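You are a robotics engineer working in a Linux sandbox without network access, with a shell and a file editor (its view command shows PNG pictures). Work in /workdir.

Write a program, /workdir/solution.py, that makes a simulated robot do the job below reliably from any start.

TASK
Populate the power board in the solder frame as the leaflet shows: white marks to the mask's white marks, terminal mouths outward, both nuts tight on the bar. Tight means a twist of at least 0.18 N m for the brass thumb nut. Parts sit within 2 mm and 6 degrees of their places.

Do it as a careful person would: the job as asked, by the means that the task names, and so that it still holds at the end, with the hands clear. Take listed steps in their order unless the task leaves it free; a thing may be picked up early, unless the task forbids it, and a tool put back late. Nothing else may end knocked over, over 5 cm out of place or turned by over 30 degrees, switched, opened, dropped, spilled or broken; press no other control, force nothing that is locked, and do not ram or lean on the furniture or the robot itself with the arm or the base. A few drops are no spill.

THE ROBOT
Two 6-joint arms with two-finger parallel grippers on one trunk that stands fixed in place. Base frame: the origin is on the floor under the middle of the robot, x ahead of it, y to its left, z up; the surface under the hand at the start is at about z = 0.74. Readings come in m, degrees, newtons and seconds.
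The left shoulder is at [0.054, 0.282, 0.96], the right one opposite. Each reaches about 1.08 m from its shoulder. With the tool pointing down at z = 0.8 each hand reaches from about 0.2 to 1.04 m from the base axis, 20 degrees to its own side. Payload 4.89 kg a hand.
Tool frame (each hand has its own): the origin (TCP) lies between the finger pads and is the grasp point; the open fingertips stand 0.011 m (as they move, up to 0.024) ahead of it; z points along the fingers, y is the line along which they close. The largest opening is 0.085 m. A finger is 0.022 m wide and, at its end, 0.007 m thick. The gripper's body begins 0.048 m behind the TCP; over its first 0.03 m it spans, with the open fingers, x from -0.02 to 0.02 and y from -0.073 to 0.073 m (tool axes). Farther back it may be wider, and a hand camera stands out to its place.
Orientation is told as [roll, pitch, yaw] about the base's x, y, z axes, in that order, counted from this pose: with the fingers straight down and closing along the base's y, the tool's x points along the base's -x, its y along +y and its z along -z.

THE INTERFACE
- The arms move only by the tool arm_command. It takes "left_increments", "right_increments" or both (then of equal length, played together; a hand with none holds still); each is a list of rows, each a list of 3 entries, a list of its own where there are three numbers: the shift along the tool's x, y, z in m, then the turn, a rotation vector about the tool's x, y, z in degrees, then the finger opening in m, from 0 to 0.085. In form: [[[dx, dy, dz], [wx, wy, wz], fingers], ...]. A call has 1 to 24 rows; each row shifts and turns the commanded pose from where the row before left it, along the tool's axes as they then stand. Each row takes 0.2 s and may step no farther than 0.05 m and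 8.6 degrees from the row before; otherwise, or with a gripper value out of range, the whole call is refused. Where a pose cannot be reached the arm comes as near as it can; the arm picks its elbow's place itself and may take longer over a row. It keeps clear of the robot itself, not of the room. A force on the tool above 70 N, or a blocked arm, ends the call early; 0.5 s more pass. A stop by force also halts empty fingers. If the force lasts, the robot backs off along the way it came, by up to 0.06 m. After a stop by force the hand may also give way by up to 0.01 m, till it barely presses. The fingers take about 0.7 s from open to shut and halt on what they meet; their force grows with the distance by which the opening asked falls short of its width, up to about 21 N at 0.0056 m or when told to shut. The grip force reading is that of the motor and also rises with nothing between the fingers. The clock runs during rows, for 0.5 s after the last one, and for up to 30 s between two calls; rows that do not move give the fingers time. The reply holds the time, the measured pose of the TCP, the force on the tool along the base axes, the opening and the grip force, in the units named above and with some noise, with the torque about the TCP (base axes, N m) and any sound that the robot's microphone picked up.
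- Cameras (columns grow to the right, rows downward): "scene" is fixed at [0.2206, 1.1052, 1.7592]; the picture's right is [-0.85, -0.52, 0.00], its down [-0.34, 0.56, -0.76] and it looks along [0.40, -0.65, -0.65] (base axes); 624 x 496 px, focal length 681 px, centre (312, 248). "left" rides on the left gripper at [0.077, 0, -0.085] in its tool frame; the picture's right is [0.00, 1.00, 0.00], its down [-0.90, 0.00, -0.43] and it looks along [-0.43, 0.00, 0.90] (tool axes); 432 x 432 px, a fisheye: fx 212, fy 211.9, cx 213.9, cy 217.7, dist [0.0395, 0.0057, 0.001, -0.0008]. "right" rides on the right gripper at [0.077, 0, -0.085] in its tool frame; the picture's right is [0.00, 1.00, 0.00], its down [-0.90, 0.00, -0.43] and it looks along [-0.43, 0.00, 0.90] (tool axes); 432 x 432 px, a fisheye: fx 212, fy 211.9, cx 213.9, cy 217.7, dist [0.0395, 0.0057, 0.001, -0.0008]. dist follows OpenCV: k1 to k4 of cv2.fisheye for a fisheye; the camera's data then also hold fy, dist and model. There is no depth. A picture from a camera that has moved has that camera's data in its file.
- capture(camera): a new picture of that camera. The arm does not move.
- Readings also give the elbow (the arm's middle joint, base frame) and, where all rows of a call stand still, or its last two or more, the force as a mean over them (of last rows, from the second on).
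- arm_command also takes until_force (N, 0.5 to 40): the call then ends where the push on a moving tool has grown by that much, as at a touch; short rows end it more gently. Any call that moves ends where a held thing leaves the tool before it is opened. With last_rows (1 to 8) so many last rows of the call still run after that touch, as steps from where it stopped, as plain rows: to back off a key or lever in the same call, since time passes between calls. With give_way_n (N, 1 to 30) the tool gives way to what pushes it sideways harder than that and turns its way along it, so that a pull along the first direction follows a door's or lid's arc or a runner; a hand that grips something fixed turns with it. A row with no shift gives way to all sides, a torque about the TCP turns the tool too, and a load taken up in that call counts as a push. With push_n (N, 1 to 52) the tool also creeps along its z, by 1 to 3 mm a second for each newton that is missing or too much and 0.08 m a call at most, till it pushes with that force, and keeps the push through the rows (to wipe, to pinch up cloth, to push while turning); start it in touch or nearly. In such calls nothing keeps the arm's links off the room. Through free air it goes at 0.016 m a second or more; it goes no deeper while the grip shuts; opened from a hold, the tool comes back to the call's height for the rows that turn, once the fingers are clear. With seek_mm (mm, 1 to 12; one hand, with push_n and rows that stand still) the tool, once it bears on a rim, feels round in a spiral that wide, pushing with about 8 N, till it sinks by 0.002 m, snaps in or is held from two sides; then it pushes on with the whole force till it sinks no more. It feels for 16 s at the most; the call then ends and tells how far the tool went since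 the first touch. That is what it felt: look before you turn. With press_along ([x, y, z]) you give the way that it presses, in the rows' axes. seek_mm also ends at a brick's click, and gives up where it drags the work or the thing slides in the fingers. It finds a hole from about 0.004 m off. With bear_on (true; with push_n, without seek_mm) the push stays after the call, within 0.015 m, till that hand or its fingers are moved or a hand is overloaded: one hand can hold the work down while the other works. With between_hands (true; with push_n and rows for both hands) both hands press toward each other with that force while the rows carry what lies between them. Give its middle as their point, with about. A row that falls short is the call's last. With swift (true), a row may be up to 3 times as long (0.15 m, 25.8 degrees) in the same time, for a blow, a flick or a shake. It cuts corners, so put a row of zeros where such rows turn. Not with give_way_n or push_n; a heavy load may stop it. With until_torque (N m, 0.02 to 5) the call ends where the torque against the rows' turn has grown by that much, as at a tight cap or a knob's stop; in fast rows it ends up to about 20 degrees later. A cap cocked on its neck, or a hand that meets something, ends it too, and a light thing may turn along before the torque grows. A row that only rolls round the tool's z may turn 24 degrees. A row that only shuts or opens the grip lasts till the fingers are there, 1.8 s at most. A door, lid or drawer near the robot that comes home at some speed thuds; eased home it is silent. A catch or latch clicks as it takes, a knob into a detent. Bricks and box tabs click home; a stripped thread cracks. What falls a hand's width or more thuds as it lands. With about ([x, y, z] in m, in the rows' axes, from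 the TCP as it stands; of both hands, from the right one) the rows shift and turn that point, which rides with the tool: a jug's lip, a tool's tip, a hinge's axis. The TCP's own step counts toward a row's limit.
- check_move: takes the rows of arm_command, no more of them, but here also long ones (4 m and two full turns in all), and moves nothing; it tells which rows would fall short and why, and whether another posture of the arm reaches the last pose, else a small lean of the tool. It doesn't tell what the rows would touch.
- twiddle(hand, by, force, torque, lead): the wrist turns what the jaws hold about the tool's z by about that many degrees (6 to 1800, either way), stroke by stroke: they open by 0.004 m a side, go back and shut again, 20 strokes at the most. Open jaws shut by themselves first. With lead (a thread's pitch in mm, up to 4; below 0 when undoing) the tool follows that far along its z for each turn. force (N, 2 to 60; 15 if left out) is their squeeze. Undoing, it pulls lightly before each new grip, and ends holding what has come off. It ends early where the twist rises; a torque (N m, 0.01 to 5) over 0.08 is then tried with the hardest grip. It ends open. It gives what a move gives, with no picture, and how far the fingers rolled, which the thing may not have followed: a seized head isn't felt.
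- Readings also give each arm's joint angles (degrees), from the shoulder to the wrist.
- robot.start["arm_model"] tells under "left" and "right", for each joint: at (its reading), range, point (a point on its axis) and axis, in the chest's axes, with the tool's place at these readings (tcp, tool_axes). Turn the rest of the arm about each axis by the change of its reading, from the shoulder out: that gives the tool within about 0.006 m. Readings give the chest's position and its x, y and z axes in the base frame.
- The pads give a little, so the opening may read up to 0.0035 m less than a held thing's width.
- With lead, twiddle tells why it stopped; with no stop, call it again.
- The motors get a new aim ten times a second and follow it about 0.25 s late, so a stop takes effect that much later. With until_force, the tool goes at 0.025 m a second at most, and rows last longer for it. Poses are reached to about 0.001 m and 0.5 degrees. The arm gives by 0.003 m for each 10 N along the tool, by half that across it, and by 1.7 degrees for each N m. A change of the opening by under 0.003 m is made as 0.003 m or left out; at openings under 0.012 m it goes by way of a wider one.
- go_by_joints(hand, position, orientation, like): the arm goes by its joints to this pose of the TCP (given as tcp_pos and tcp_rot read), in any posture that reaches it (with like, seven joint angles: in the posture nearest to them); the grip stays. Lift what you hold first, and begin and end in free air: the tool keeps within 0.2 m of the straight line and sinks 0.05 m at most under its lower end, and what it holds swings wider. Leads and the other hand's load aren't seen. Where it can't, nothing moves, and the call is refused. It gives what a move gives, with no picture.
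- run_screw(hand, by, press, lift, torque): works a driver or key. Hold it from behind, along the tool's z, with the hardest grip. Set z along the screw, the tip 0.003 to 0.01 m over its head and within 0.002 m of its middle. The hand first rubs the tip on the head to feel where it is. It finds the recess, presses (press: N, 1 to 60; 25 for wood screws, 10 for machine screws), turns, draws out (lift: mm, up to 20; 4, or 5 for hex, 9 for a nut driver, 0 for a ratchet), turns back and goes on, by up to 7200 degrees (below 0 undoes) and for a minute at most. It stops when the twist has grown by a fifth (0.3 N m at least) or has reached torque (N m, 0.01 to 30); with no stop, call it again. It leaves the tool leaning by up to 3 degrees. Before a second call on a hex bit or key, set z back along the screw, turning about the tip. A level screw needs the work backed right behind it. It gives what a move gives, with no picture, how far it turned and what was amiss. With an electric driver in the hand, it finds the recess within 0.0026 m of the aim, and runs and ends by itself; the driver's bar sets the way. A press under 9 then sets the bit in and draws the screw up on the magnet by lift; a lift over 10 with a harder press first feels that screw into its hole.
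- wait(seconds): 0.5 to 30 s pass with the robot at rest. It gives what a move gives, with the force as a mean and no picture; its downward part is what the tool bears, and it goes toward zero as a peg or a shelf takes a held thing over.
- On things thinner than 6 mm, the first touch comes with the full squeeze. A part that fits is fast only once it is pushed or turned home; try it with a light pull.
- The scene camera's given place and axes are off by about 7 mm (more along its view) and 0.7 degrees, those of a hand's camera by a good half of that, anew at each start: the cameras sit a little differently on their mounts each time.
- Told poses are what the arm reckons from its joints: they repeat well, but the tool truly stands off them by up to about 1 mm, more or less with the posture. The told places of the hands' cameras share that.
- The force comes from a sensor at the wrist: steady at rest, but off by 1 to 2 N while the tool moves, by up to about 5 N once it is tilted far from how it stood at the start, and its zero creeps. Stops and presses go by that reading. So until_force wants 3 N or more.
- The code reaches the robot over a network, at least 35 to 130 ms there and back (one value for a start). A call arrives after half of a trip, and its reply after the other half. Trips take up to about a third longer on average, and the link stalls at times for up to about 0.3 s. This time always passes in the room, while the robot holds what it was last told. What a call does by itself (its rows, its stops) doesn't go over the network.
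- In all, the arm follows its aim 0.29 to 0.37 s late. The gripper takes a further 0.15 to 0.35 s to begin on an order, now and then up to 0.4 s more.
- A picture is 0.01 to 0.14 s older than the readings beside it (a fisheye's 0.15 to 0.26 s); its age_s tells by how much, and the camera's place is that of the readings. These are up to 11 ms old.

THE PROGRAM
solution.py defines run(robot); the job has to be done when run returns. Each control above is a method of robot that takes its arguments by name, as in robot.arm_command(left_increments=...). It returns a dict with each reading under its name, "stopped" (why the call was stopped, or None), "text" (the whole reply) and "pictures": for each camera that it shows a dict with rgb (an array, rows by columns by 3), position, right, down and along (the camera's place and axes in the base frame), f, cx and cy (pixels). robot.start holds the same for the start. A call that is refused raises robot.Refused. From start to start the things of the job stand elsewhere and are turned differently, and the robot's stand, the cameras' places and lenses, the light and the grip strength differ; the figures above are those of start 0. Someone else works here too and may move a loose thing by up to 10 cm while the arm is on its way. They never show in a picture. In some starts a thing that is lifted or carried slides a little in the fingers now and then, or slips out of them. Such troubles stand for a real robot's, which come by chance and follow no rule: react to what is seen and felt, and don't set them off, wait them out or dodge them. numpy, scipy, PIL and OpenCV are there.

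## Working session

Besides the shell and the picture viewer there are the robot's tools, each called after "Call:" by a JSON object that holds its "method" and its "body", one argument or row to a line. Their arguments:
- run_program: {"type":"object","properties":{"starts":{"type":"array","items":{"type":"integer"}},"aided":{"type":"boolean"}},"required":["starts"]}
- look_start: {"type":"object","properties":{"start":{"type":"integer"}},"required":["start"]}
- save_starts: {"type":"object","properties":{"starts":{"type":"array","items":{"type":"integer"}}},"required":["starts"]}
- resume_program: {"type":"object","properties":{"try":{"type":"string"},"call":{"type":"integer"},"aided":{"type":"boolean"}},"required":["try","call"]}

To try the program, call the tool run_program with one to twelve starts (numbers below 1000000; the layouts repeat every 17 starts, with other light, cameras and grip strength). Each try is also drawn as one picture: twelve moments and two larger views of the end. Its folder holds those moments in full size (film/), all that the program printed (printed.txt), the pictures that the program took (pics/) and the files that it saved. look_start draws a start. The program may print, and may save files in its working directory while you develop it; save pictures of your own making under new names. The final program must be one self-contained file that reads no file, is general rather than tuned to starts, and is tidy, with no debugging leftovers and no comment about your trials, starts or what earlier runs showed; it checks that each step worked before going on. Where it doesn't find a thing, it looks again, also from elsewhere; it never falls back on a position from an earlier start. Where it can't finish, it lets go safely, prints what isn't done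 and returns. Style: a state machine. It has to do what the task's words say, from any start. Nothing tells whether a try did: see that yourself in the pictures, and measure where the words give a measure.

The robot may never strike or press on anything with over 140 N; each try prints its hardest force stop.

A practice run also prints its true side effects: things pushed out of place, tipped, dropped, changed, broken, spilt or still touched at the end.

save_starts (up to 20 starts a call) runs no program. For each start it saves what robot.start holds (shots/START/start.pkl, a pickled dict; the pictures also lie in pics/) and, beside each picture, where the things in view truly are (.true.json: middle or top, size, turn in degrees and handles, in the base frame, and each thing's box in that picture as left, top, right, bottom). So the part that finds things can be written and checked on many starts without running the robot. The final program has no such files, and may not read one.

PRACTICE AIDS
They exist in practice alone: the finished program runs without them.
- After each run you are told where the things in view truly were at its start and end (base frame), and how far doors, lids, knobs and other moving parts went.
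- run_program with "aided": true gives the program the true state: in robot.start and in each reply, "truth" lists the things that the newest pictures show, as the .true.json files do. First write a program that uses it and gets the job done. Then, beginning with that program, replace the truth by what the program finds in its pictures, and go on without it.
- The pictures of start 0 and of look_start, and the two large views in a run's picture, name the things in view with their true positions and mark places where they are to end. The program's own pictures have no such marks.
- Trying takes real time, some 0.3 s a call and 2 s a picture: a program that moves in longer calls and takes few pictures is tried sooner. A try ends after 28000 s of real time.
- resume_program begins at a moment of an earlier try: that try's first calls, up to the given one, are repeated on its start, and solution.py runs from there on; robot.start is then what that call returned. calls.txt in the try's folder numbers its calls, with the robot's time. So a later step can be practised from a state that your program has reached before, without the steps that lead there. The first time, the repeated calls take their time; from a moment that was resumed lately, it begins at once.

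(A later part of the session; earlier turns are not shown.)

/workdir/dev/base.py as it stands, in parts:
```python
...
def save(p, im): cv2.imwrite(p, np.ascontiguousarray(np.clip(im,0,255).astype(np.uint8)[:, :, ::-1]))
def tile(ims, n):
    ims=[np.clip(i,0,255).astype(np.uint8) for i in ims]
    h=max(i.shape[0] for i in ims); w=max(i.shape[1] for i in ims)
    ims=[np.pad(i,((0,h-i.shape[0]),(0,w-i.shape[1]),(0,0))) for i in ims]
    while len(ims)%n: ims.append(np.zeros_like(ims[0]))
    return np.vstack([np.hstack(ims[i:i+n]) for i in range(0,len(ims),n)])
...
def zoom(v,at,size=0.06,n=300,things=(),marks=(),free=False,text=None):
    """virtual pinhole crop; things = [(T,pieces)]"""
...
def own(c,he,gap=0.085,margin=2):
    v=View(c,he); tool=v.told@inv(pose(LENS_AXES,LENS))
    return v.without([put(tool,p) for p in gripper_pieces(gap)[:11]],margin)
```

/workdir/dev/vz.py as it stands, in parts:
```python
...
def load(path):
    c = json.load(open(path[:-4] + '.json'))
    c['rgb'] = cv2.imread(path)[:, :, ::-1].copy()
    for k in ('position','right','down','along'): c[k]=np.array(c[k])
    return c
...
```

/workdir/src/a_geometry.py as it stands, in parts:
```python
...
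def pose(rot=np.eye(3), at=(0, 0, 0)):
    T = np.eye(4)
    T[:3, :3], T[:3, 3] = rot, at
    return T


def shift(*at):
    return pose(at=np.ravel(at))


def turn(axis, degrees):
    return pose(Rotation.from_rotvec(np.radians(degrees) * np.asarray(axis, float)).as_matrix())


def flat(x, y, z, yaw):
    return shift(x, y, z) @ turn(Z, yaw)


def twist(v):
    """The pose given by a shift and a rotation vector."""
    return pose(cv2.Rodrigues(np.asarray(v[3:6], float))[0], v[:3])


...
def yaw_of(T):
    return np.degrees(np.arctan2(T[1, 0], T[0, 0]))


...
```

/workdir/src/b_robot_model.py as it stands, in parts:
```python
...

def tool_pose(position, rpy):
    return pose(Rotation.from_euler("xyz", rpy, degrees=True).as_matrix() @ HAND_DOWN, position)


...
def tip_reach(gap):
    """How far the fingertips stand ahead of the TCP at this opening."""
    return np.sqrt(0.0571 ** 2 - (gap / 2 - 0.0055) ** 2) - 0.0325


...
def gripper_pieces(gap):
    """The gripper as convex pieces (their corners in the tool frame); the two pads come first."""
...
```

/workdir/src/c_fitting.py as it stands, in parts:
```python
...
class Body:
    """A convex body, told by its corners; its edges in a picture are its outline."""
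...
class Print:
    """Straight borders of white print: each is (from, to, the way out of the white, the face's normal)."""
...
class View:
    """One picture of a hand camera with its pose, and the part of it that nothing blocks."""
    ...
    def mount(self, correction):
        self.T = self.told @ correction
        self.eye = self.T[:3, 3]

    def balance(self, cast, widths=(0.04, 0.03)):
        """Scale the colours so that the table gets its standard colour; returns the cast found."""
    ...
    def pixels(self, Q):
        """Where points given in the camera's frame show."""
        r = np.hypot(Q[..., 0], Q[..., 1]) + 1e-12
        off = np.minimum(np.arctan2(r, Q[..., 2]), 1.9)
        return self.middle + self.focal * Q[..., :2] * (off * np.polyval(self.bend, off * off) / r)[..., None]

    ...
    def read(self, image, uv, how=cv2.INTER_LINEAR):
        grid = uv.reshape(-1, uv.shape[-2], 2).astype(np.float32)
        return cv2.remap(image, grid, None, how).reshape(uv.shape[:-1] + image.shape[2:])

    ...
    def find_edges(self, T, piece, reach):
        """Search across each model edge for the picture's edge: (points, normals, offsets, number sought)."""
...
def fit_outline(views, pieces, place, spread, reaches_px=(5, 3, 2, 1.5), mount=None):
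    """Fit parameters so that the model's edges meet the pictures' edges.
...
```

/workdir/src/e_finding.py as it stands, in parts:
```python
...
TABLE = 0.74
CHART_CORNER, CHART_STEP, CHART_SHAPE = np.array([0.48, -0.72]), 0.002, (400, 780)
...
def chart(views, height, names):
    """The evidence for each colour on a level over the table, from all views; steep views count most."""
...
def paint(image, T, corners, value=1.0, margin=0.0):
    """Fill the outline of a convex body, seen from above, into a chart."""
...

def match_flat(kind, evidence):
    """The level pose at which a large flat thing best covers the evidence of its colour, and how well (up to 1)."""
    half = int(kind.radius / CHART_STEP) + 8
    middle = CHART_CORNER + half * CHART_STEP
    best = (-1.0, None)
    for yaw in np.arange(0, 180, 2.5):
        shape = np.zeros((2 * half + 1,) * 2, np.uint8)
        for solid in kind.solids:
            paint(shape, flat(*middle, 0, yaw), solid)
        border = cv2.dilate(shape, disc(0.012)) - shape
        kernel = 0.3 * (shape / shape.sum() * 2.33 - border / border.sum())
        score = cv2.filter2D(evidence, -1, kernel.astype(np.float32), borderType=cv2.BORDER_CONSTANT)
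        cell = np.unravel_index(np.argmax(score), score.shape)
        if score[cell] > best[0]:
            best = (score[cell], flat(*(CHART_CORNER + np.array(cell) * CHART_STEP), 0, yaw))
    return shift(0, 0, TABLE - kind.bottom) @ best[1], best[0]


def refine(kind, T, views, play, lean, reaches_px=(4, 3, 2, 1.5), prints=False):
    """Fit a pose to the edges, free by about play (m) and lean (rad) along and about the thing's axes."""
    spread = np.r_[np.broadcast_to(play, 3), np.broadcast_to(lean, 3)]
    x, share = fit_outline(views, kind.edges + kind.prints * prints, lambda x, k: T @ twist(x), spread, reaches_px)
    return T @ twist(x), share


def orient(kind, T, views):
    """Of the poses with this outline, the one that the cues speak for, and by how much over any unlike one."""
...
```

View /workdir/v/a.png

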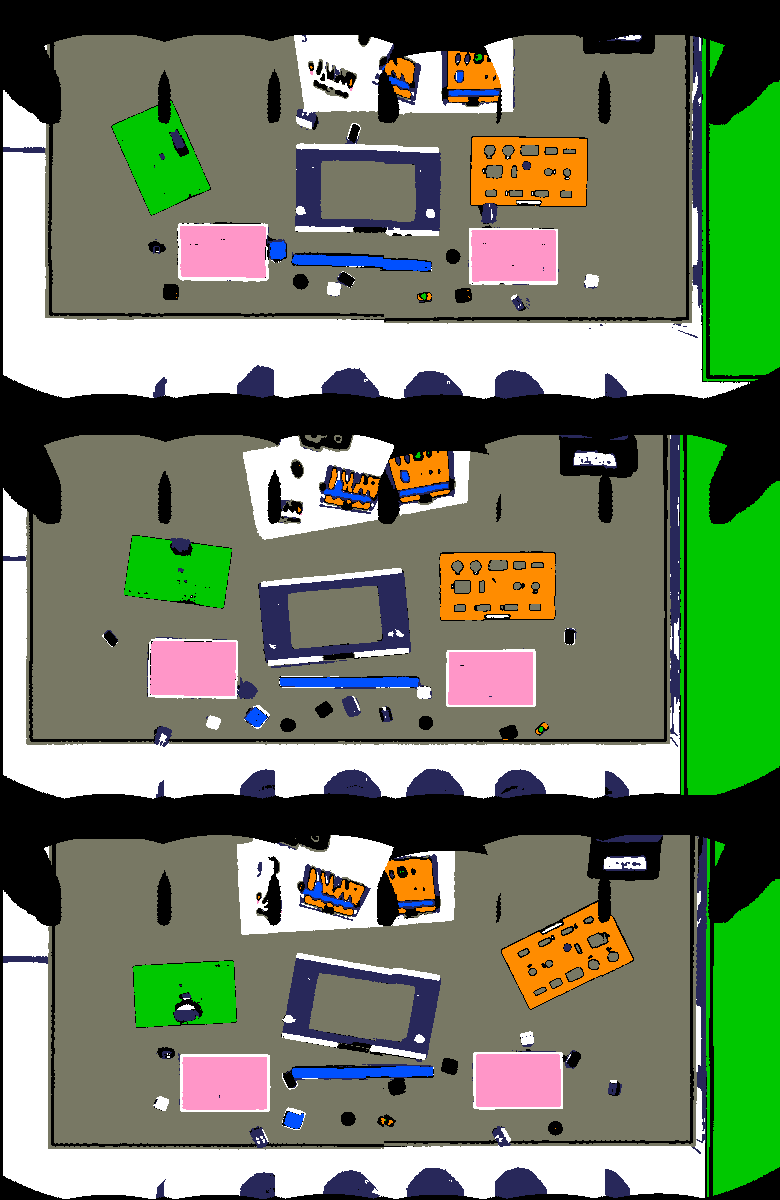

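```bash
cd /workdir; python - <<'E'
s=open('src/e_finding.py').read()
old=s[s.index('def match_flat'):s.index('def refine')]
new='''def match_shape(evidence, filled, empty, yaws):
    """The level pose at which some solids best cover the evidence and others stay off it, and how well (up to 1)."""
    half = 2 * int(np.abs(np.vstack(empty)[:, :2]).max() / CHART_STEP * 0.72) + 1
    middle = CHART_CORNER + (half - 0.5) * CHART_STEP

    def coarse(image):
        return cv2.resize(image, None, fx=0.5, fy=0.5, interpolation=cv2.INTER_AREA)

    best, evidence = (None, -9.0), coarse(evidence)
    for yaw in yaws:
        shapes = np.zeros((2, 2 * half, 2 * half), np.float32)
        for shape, solids in zip(shapes, (filled, empty)):
            for solid in solids:
                paint(shape, flat(*middle, 0, yaw), solid)
        on, off = coarse(shapes[0]), coarse(np.maximum(shapes[1] - shapes[0], 0))
        score = cv2.filter2D(evidence, -1, 0.65 * on / on.sum() - 0.35 * off / off.sum(), borderType=cv2.BORDER_CONSTANT)
        cell = np.unravel_index(np.argmax(score), score.shape)
        if score[cell] > best[1]:
            best = (flat(*(CHART_CORNER + (2 * np.array(cell) + 0.5) * CHART_STEP), TABLE, yaw), score[cell])
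    return best


def match_flat(kind, evidence):
    """Where a large flat thing lies on a chart of its colour, but for a half turn."""
    wider = [solid + np.sign(solid - solid.mean(0)) * 0.012 for solid in kind.solids]
    T, score = match_shape(evidence, kind.solids, wider, np.arange(0, 180, 3))
    return shift(0, 0, -kind.bottom) @ T, score


'''
s=s.replace(old,new); open('src/e_finding.py','w').write(s)
E
cat > dev/t2.py <<'E'
exec(open('/workdir/dev/base.py').read())
heL,heR,Tb,Tm=pickle.load(open('/workdir/dev/cal0.pkl','rb'))
def six(T): return np.r_[T[:3,3]*1000,np.degrees(cv2.Rodrigues(T[:3,:3])[0].ravel())]
print(six(heL),six(heR))
ims=[]; OUT={}
for S in (0,1,2):
    P,TR=pickle.load(open(f'runs/012_start{S}/survey.pkl','rb'))
    casts={side:np.median([own(c,np.eye(4),margin=8).balance(np.array([0,-.13]),(.1,.06,.04,.03)) for c in P if c['side']==side and c['tag']=='survey'],0) for side in SIDES}
    V=[own(c,np.eye(4),margin=8) for c in P]
    for v,c in zip(V,P): v.balance(casts[c['side']])
    sv=[v for v,c in zip(V,P) if c['tag']=='survey']
    t0=time.time(); T0,sc=match_flat(FRAME,chart(sv,0.013,['slate'])['slate']); print(T0[:3,3],yaw_of(T0),sc,time.time()-t0,[(t['centre'],t['yaw']) for t in TR if 'frame' in t['name']])
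    for side in SIDES:
        vs=[v for v,c in zip(V,P) if c['tag']=='cal' and c['side']==side]
        T,m=orient(FRAME,T0,vs); t0=time.time()
        x,sh=fit_outline(vs,FRAME.edges,lambda x,k:T@twist(x[:6]),[.005,.005,.001,.001,.001,.03]+[.003]*3+[.01]*3,(12,8,5,3,2,1.5),lambda x:twist(x[6:]))
        T=T@twist(x[:6]); print(side,'margin %.1f share %.2f'%(m,sh),T[:3,3]*1000,'%.2f'%yaw_of(T),six(twist(x[6:])),'t %.1f'%(time.time()-t0))
        for v,c in zip(V,P):
            if c['side']==side: v.mount(twist(x[6:]))
        OUT[S,side]=(twist(x[6:]),T,casts[side])
        if S==1:
            for v in vs[:3]: ims.append(zoom(v,T[:3,3],.34,520,[(T,FRAME.edges)]))
        print([round(refine(FRAME,T,[v],1e-5,1e-5,(1.5,))[1],2) for v in vs], np.array([six(inv(T)@refine(FRAME,T,[v],[.002,.002,1e-5],[1e-5,1e-5,.01],(2,1.5))[0])[[0,1,5]] for v in vs]).round(2).tolist())
save('v/a.png',tile(ims,3)); pickle.dump(OUT,open('dev/cal012.pkl','wb'))
E
python dev/t2.py
```

```text
[-0.665 -5.518 -0.074 -0.023 -0.17  -0.716] [-1.496 -0.795  5.167 -0.37  -0.257 -0.302]
[0.893 0.101 0.74 ] 89.99999999999999 0.58781046 1.6883983612060547 [([0.895, 0.1, 0.769], -90.0)]
left margin 0.2 share 0.92 [895.454 100.326 740.069] -89.86 [-0.681 -5.377 -0.432 -0.006 -0.138 -0.963] t 0.5
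[np.float64(0.84), np.float64(0.94), np.float64(0.98), np.float64(0.98), np.float64(0.82), np.float64(0.97)] [[-0.43, -0.02, 0.02], [0.01, 0.03, -0.02], [-0.06, 0.0, 0.01], [0.06, -0.04, -0.07], [0.25, 0.15, -0.27], [-0.03, -0.04, 0.06]]
right margin 0.1 share 0.94 [894.702  99.575 740.355] -89.92 [-1.49  -0.234  5.023 -0.331 -0.228 -0.437] t 0.7
[np.float64(0.91), np.float64(0.94), np.float64(0.96), np.float64(0.9), np.float64(0.96), np.float64(0.97)] [[0.29, -0.03, 0.1], [0.1, 0.01, 0.01], [0.03, -0.02, 0.05], [0.16, -0.08, -0.02], [-0.1, 0.01, -0.07], [-0.01, 0.04, -0.05]]
[0.837 0.165 0.74 ] 96.00000000000001 0.41573444 1.8197736740112305 [([0.842, 0.17, 0.769], -85.0)]
left margin 1.0 share 0.92 [841.983 170.408 739.482] -84.96 [ 1.602  2.437 -6.842  0.145 -0.158  0.306] t 0.5
[np.float64(0.78), np.float64(0.98), np.float64(0.93), np.float64(0.93), np.float64(0.94), np.float64(0.96)] [[-0.13, -0.06, 0.06], [-0.0, 0.06, -0.0], [0.29, -0.0, 0.05], [-0.04, -0.11, 0.0], [-0.32, 0.08, -0.03], [0.08, 0.04, -0.06]]
right margin 0.2 share 0.91 [842.303 169.896 741.828] -84.73 [ 2.625 -1.131 -4.133 -0.16  -0.153  0.082] t 0.4
[np.float64(0.82), np.float64(0.95), np.float64(0.97), np.float64(0.88), np.float64(0.93), np.float64(0.93)] [[0.16, -0.07, 0.03], [-0.19, 0.03, 0.0], [-0.05, 0.02, 0.01], [0.15, -0.2, -0.02], [-0.14, 0.2, -0.05], [0.16, -0.09, -0.08]]
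[0.861 0.117 0.74 ] 81.0 0.45896664 1.6271474361419678 [([0.87, 0.119, 0.769], -100.0)]
left margin 1.7 share 0.91 [869.893 119.63  740.283] -99.83 [ 1.253  7.84   2.716  0.141  0.014 -0.61 ] t 0.5
[np.float64(0.77), np.float64(0.94), np.float64(0.94), np.float64(0.96), np.float64(0.91), np.float64(0.93)] [[-0.79, -0.02, 0.06], [-0.07, -0.01, -0.06], [0.14, -0.02, 0.01], [0.03, -0.03, -0.06], [-0.04, 0.03, -0.02], [0.44, 0.03, -0.02]]
right margin 0.0 share 0.91 [869.494 119.262 739.038] -99.87 [ 3.904  3.219 -0.643  0.196  0.728 -0.162] t 0.5
[np.float64(0.81), np.float64(0.92), np.float64(0.97), np.float64(0.89), np.float64(0.88), np.float64(0.98)] [[0.21, -0.11, 0.13], [-0.05, 0.06, -0.03], [-0.37, 0.0, 0.02], [0.28, -0.06, -0.06], [-0.21, 0.16, -0.06], [0.16, -0.03, -0.07]]
```

View /workdir/v/a.png

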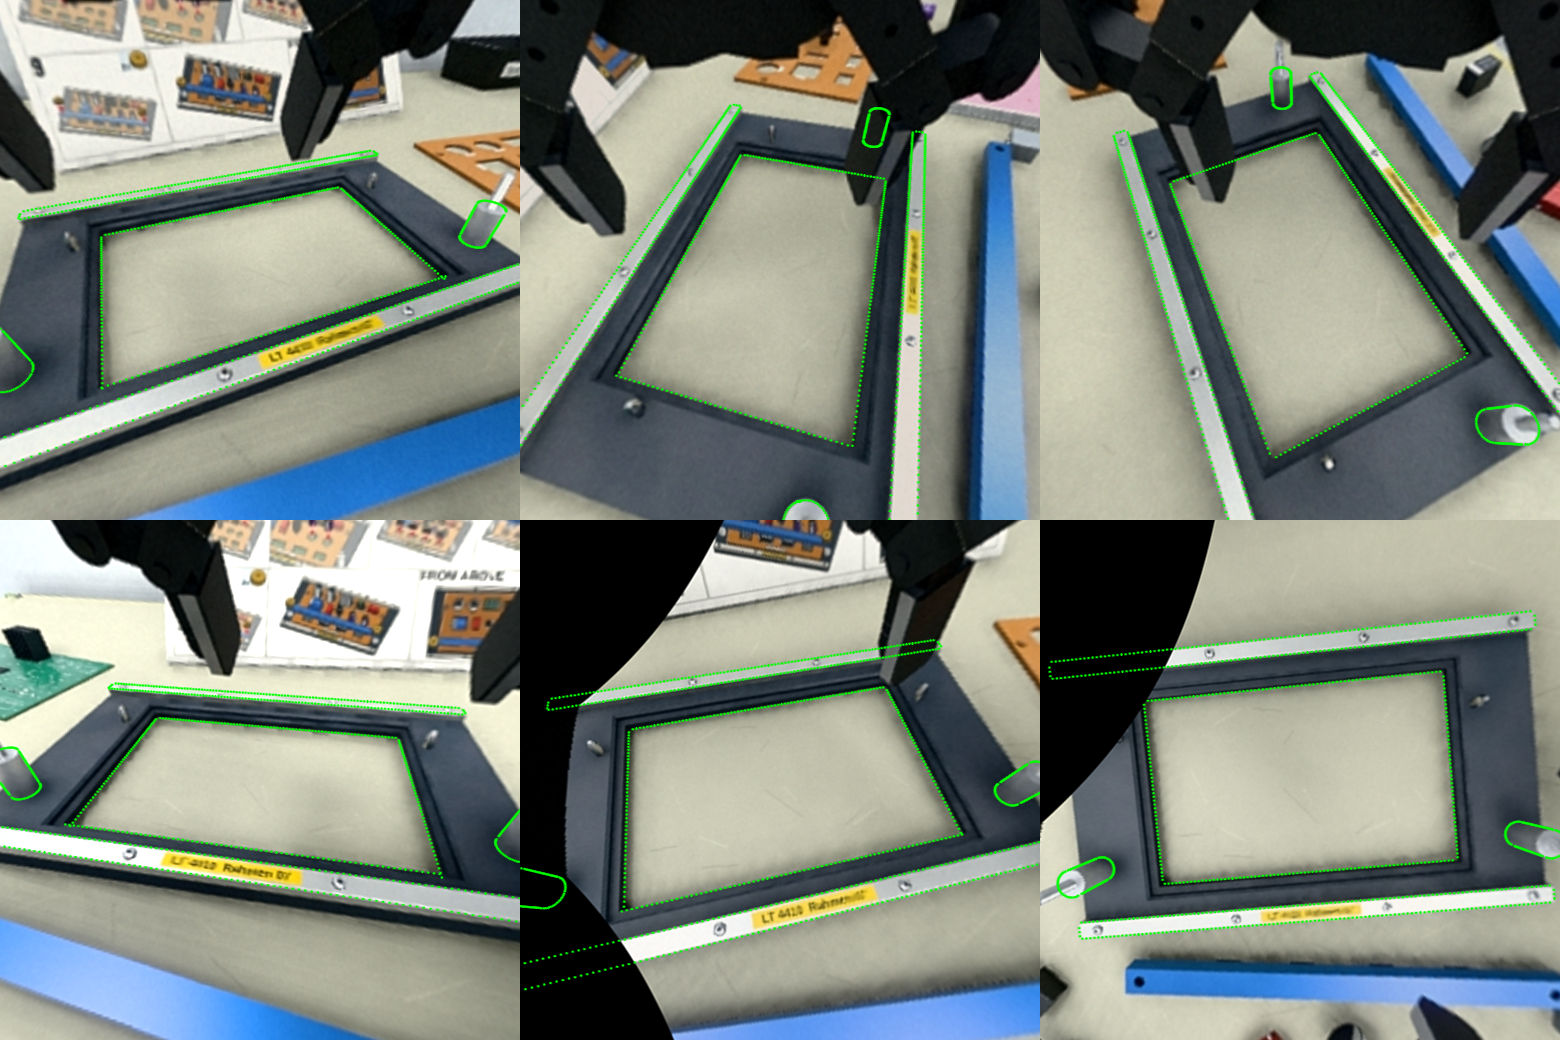

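```bash
cd /workdir; cat > dev/t3.py <<'E'
exec(open('/workdir/dev/base.py').read())
def six(T): return np.r_[T[:3,3]*1000,np.degrees(cv2.Rodrigues(T[:3,:3])[0].ravel())]
C=pickle.load(open('dev/cal012.pkl','rb')); ims=[]
for S in (0,1,2):
    P,TR=pickle.load(open(f'runs/012_start{S}/survey.pkl','rb'))
    for side in SIDES:
        cs=[c for c in P if c['side']==side]
        vs=[own(c,np.eye(4),margin=8) for c in cs if c['tag']=='cal']
        T=C[S,side][1].copy(); T=flat(T[0,3],T[1,3],.74,yaw_of(T))
        x,sh=fit_outline(vs,FRAME.edges,lambda x,k:T@twist(x[:6]),[.005,.005,1e-5,.001,.001,.03]+[.003]*3+[.01]*3,(12,8,5,3,2,1.5),lambda x:twist(x[6:]))
        he=twist(x[6:]); print(S,side,six(he),sh)
        c=cs[5 if side=='left' else 3]; c=cs[0] if side=='right' else cs[5]
        v=View(c,he); tool=v.told@inv(pose(LENS_AXES,LENS))
        pads=[Body(p/MM,step=1.5) for p in gripper_pieces(c['gap'])[:2]]
        v.rgb=255*(v.rgb/255)**0.5
        for s in (1,-1): ims.append(zoom(v,put(tool,[0,s*.046,0.002]),.045,260,[(tool,pads)]))
save('v/a.png',tile(ims,4))
E
python dev/t3.py
```

```text
0 left [-0.679 -5.45  -0.378 -0.017 -0.137 -0.977] 0.9237611181702668
0 right [-1.486 -0.597  5.275 -0.376 -0.234 -0.388] 0.9389574759945131
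1 left [ 1.639  3.007 -7.218  0.235 -0.163  0.27 ] 0.911847389558233
1 right [ 2.844 -2.776 -2.742 -0.336 -0.238  0.245] 0.8667243617481609
2 left [ 1.28   7.52   2.911  0.086  0.01  -0.613] 0.8976810414971521
2 right [ 3.772  4.118 -1.278  0.316  0.781 -0.261] 0.8920579201404124
```

View /workdir/v/a.png

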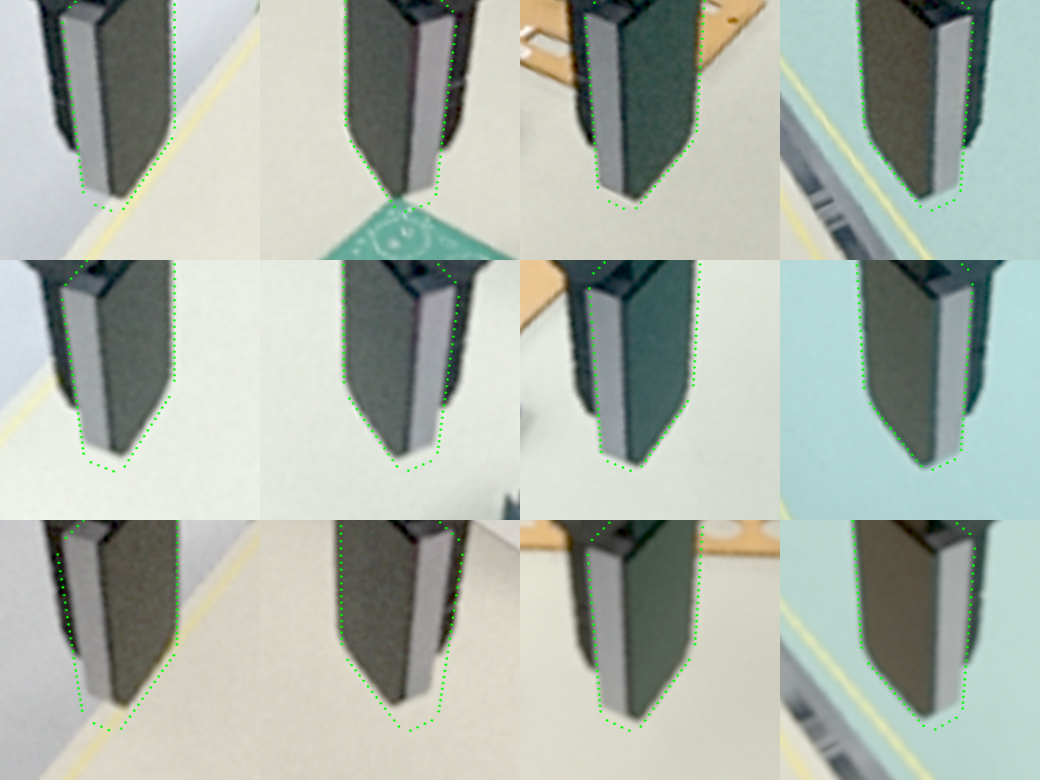

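```bash
cd /workdir; cat > dev/t4.py <<'E'
exec(open('/workdir/dev/base.py').read())
from scipy.optimize import least_squares
def six(T): return np.r_[T[:3,3]*1000,np.degrees(cv2.Rodrigues(T[:3,:3])[0].ravel())]
C=pickle.load(open('dev/cal012.pkl','rb')); ims=[]
for S in (0,1,2):
    P,TR=pickle.load(open(f'runs/012_start{S}/survey.pkl','rb'))
    for side in SIDES:
        cs=[c for c in P if c['side']==side]; he,T,_=C[S,side]
        print(S,side,'lens',six(inv(cs[0]['T']@pose(LENS_AXES,LENS))@View(cs[0]).told).round(2),cs[0]['f'],cs[0]['gap'])
        vs=[own(c,he,margin=8) for c in cs if c['tag']=='cal']+[own(c,he,margin=8) for c in cs[:6] if np.linalg.norm(c['position'][:2]-T[:2,3])<.25]
        F=[[np.concatenate([h[i] for h in [v.find_edges(T,p,2) for p in FRAME.edges]]) for i in range(3)] for v in vs]
        def f(x):
            r=[]
            for v,(p,n,l) in zip(vs,F):
                uv=v.pixels(put(inv(v.T@twist(x[6:12]))@T@twist(x[:6]),p)); d=uv-v.middle
                uv=v.middle+d*(1+x[12]+x[15]*(d**2).sum(1)[:,None]/200**2)+x[13:15]*200
                r.append((uv*n).sum(1)-l)
            return np.concatenate(r)
        for name,idx in (('base',list(range(12))),('+f',list(range(13))),('+f,c',list(range(15))),('+f,c,k',list(range(16)))):
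            def g(y): x=np.zeros(16); x[idx]=y; return f(x)
            s=least_squares(g,np.zeros(len(idx)),loss='cauchy',f_scale=.3,x_scale=1e-3); x=np.zeros(16); x[idx]=s.x
            h=he@twist(x[6:12]); print('   %-7s med %.3f'%(name,np.median(abs(s.fun))),'z %.1f'%((T@twist(x[:6]))[2,3]*1000),'mount in tool',(LENS_AXES@h[:3,3]*1000).round(1),six(h)[3:].round(2),'f%% %.2f'%(x[12]*100),(x[13:15]*200).round(1),'k %.2f'%(x[15]*100))
E
python dev/t4.py
```

```text
0 left lens [ 0.2   0.35  0.31 -0.09  0.01 -0.  ] 212.0 0.0852
   base    med 0.232 z 740.2 mount in tool [ 4.7 -0.2  1.5] [ 0.12 -0.28 -0.73] f% 0.00 [0. 0.] k 0.00
   +f      med 0.221 z 740.4 mount in tool [ 4.2 -0.5  2.3] [ 0.13 -0.2  -0.8 ] f% -0.51 [0. 0.] k 0.00
   +f,c    med 0.221 z 740.3 mount in tool [ 4.2 -0.5  2.6] [ 0.21 -0.21 -0.8 ] f% -0.57 [-0.1 -0.4] k 0.00
   +f,c,k  med 0.221 z 740.4 mount in tool [ 4.1 -0.6  2.5] [ 0.21 -0.21 -0.8 ] f% -0.66 [-0.1 -0.3] k 0.11
0 right lens [-0.23  0.2  -0.53 -0.07  0.01 -0.02] 212.0 0.0852
   base    med 0.175 z 740.3 mount in tool [-1.9 -1.5  4.7] [-0.35 -0.23 -0.41] f% 0.00 [0. 0.] k 0.00
   +f      med 0.172 z 740.2 mount in tool [-1.6 -1.6  4.3] [-0.36 -0.19 -0.44] f% 0.24 [0. 0.] k 0.00
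   +f,c    med 0.171 z 740.2 mount in tool [-1.7 -1.7  4.6] [-0.26 -0.35 -0.45] f% 0.12 [-0.6 -0.4] k 0.00
   +f,c,k  med 0.171 z 740.2 mount in tool [-1.6 -1.7  4.6] [-0.26 -0.35 -0.45] f% 0.14 [-0.7 -0.4] k -0.03
1 left lens [ 0.7  -0.01  0.14 -0.02 -0.05  0.08] 212.0 0.0853
   base    med 0.194 z 739.6 mount in tool [ 0.5  1.6 -7.4] [ 0.24 -0.12  0.15] f% 0.00 [0. 0.] k 0.00
   +f      med 0.194 z 739.6 mount in tool [ 0.3  1.5 -6.9] [ 0.22 -0.09  0.14] f% -0.25 [0. 0.] k 0.00
   +f,c    med 0.192 z 739.6 mount in tool [ 0.3  1.2 -7. ] [ 0.19 -0.31  0.11] f% -0.25 [-1.   0.1] k 0.00
   +f,c,k  med 0.192 z 739.5 mount in tool [ 0.6  1.2 -7.1] [ 0.13 -0.3   0.11] f% -0.03 [-1.   0.2] k -0.15
1 right lens [ 0.1   0.4  -0.37  0.01 -0.07  0.04] 212.0 0.0853
   base    med 0.178 z 741.7 mount in tool [ 3.   2.8 -3. ] [-0.22 -0.21  0.21] f% 0.00 [0. 0.] k 0.00
   +f      med 0.176 z 741.6 mount in tool [ 3.2  2.7 -3.3] [-0.22 -0.19  0.2 ] f% 0.16 [0. 0.] k 0.00
   +f,c    med 0.176 z 741.7 mount in tool [ 3.1  2.6 -2.9] [-0.05 -0.39  0.16] f% -0.03 [-0.8 -0.8] k 0.00
   +f,c,k  med 0.176 z 741.7 mount in tool [ 3.   2.6 -2.9] [-0.04 -0.38  0.16] f% -0.10 [-0.8 -0.7] k 0.06
2 left lens [ 0.2  -2.41  0.18  0.03 -0.09 -0.  ] 212.0 0.0851
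   base    med 0.200 z 740.4 mount in tool [-8.5  1.4 -1.1] [ 0.23 -0.07 -0.41] f% 0.00 [0. 0.] k 0.00
   +f      med 0.195 z 740.5 mount in tool [-8.8  1.4 -0.7] [ 0.23 -0.05 -0.42] f% -0.29 [0. 0.] k 0.00
   +f,c    med 0.195 z 740.5 mount in tool [-8.6  1.  -0.8] [ 0.18 -0.48 -0.41] f% -0.18 [-1.9  0. ] k 0.00
   +f,c,k  med 0.196 z 740.5 mount in tool [-8.6  1.  -0.8] [ 0.18 -0.49 -0.4 ] f% -0.19 [-2.  0.] k 0.01
2 right lens [-0.23  0.38 -0.22 -0.04 -0.07 -0.06] 212.0 0.0851
   base    med 0.221 z 738.7 mount in tool [-2.4  4.2 -1.5] [ 0.12  0.62 -0.02] f% 0.00 [0. 0.] k 0.00
   +f      med 0.216 z 738.6 mount in tool [-2.   4.  -2.3] [ 0.13  0.7  -0.09] f% 0.43 [0. 0.] k 0.00
   +f,c    med 0.214 z 738.7 mount in tool [-2.1  3.9 -2.2] [ 0.16  0.56 -0.1 ] f% 0.37 [-0.6 -0.1] k 0.00
   +f,c,k  med 0.213 z 738.5 mount in tool [-1.7  4.  -2.3] [ 0.12  0.56 -0.13] f% 0.67 [-0.5 -0.2] k -0.25
```

```bash
cd /workdir; cat > dev/t5.py <<'E'
exec(open('/workdir/dev/base.py').read())
def six(T): return np.r_[T[:3,3]*1000,np.degrees(cv2.Rodrigues(T[:3,:3])[0].ravel())]
for S in (0,2):
    P,TR=pickle.load(open(f'runs/012_start{S}/survey.pkl','rb'))
    D=np.array([six(inv(c['T']@pose(LENS_AXES,LENS))@View(c).told) for c in P]); print(D[:12].T.round(1)); print([c['age_s'] for c in P[:4]])
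for S in (0,1,2,4,5,6,7,8):
    st=pickle.load(open(f'shots/{S}/start.pkl','rb'))
    print(S,*[six(inv(tool_pose(st[s+'_tcp_pos'],st[s+'_tcp_rot'])@pose(LENS_AXES,LENS))@View(st['pictures'][s]).told).round(1) for s in SIDES],st['pictures']['left']['f'],st['pictures']['left']['cx'],st['chest position'] if 'chest position' in st else '')
E
python dev/t5.py
```

```text
[[ 0.2  0.   0.3  0.1  0.2 -0.1  0.7  0.3  0.4  0.1 -0.7 -0.3]
 [ 0.4  0.6  0.5  0.5  0.2  1.1  0.5  0.2 -0.1  0.4  0.2  0.1]
 [ 0.3  0.2  0.   0.2  0.3  0.1  0.6  0.1  0.2  0.7  0.6  0.4]
 [-0.1 -0.  -0.  -0.1  0.   0.  -0.  -0.   0.  -0.  -0.  -0. ]
 [ 0.  -0.1 -0.1  0.  -0.   0.1 -0.   0.  -0.  -0.  -0.  -0. ]
 [-0.  -0.  -0.  -0.  -0.   0.   0.  -0.   0.   0.  -0.   0. ]]
[0.225, 0.215, 0.214, 0.237]
[[ 0.2  0.3  0.1  0.2  0.3  0.5  0.6  0.  -0.4  0.4  0.2 -0.3]
 [-2.4 -2.4 -2.4 -2.2 -2.5 -2.  -2.2 -2.5 -2.7 -2.5 -2.  -2.5]
 [ 0.2  0.2  0.5 -0.2  0.6  0.3  0.4  0.   0.4 -0.   0.2  0.5]
 [ 0.   0.   0.  -0.   0.  -0.   0.  -0.  -0.   0.1  0.1  0. ]
 [-0.1 -0.  -0.  -0.  -0.1 -0.1 -0.1 -0.1  0.  -0.1  0.   0. ]
 [-0.   0.   0.   0.  -0.   0.  -0.  -0.1 -0.   0.   0.1  0. ]]
[0.189, 0.203, 0.193, 0.184]
0 [0.3 0.7 0.2 0.  0.  0. ] [-0.5  0.4 -0.6 -0.   0.  -0. ] 212.0 213.9 [-0.0002, -0.0001, 0.96]
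1 [ 0.4  0.2  0.2  0.  -0.   0.1] [-0.2  0.5 -0.6  0.  -0.1  0.1] 212.0 213.9 [0.0, 0.0, 0.9598]
2 [ 0.  -2.5  0.3  0.  -0.1 -0. ] [-0.2  0.6 -0.1 -0.  -0.  -0. ] 212.0 213.9 [-0.0, -0.0, 0.9599]
4 [-0.2 -0.2  0.1  0.   0.   0. ] [ 0.1  0.7 -0.5  0.  -0.   0. ] 212.0 213.9 [0.0, -0.0, 0.9599]
5 [-0.2 -0.4  0.1 -0.1 -0.1 -0.1] [ 0.5  0.2 -0.4 -0.1 -0.1 -0.1] 212.0 213.9 [-0.0, -0.0002, 0.9599]
6 [ 0.1  0.6  0.2 -0.  -0.  -0. ] [-0.4  0.  -0.8  0.   0.  -0.1] 212.0 213.9 [0.0001, 0.0, 0.9601]
7 [ 0.  -0.2  0.1 -0.1 -0.1  0.1] [ 0.6  0.1 -0.5 -0.1 -0.1 -0. ] 212.0 213.9 [0.0001, -0.0001, 0.9601]
8 [ 0.4 -1.6  0.3 -0.1  0.1 -0.1] [-0.3  0.4 -0.3 -0.1  0.  -0.1] 212.0 213.9 [0.0002, 0.0001, 0.9601]
```

```bash
cd /workdir; cat > dev/t3.py <<'E'
exec(open('/workdir/dev/base.py').read())
def six(T): return np.r_[T[:3,3]*1000,np.degrees(cv2.Rodrigues(T[:3,:3])[0].ravel())]
C=pickle.load(open('dev/cal012.pkl','rb')); ims=[]
for S in (0,1,2):
    P,TR=pickle.load(open(f'runs/012_start{S}/survey.pkl','rb'))
    for side in SIDES:
        cs=[c for c in P if c['side']==side]
        L=np.array([inv(c['T'])@View(c).told for c in cs]); lens=pose(Rotation.from_matrix(L[:,:3,:3]).mean().as_matrix(),L[:,:3,3].mean(0))
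        vs=[own(c,np.eye(4),margin=8) for c in cs if c['tag']=='cal']
        T=C[S,side][1].copy(); T=flat(T[0,3],T[1,3],.74,yaw_of(T))
        for zp in (1e-5,.003):
            x,sh=fit_outline(vs,FRAME.edges,lambda x,k:T@twist(x[:6]),[.005,.005,zp,.001,.001,.03]+[.004]*3+[.01]*3,(12,8,5,3,2,1.5),lambda x:twist(x[6:]))
            he=twist(x[6:])
            vv=[View(c,he) for c in cs[:6]]; tools=[v.told@inv(lens) for v in vv]
            h=cs[0]['gap']*500; tip=tip_reach(cs[0]['gap'])*1000
            pads=[Print(((-9,s*h,tip),(9,s*h,tip),Z,X),((-11,s*h,tip-22),(-11,s*h,tip-2),-X,X)) for s in (1,-1)]
            for p in pads: p.tone=DARK
            y,sh2=fit_outline(vv,pads,lambda x,k:tools[k]@twist(x),[.003]*3+[1e-5]*3)
            print(S,side,'dz %.1f'%(x[2]*1000),'pads',(y[:3]*1000).round(2),round(sh2,2))
        for s in (1,-1): ims.append(zoom(vv[5],put(tools[5],[0,s*.046,0.002]),.045,200,[(tools[5],pads)]))
save('v/a.png',tile(ims,6))
E
python dev/t3.py
```

```text
0 left dz 0.0 pads [ 0.14  0.3  -0.87] 0.97
0 left dz 0.1 pads [ 0.11  0.29 -0.94] 0.97
0 right dz 0.0 pads [ 0.18 -0.12 -1.1 ] 0.91
0 right dz 0.4 pads [ 0.02 -0.07 -1.44] 0.91
1 left dz -0.0 pads [ 0.11  0.46 -1.08] 0.96
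1 left dz -0.5 pads [ 0.32  0.41 -0.61] 0.96
1 right dz 0.0 pads [ 0.75 -0.15  0.1 ] 0.93
1 right dz 1.9 pads [ 0.08 -0.05 -1.64] 0.93
2 left dz 0.0 pads [ 0.64  0.41 -0.98] 0.95
2 left dz 0.3 pads [ 0.51  0.39 -1.23] 0.95
2 right dz -0.0 pads [ 0.34  0.18 -1.24] 0.95
2 right dz -1.0 pads [ 0.72  0.11 -0.41] 0.96
```

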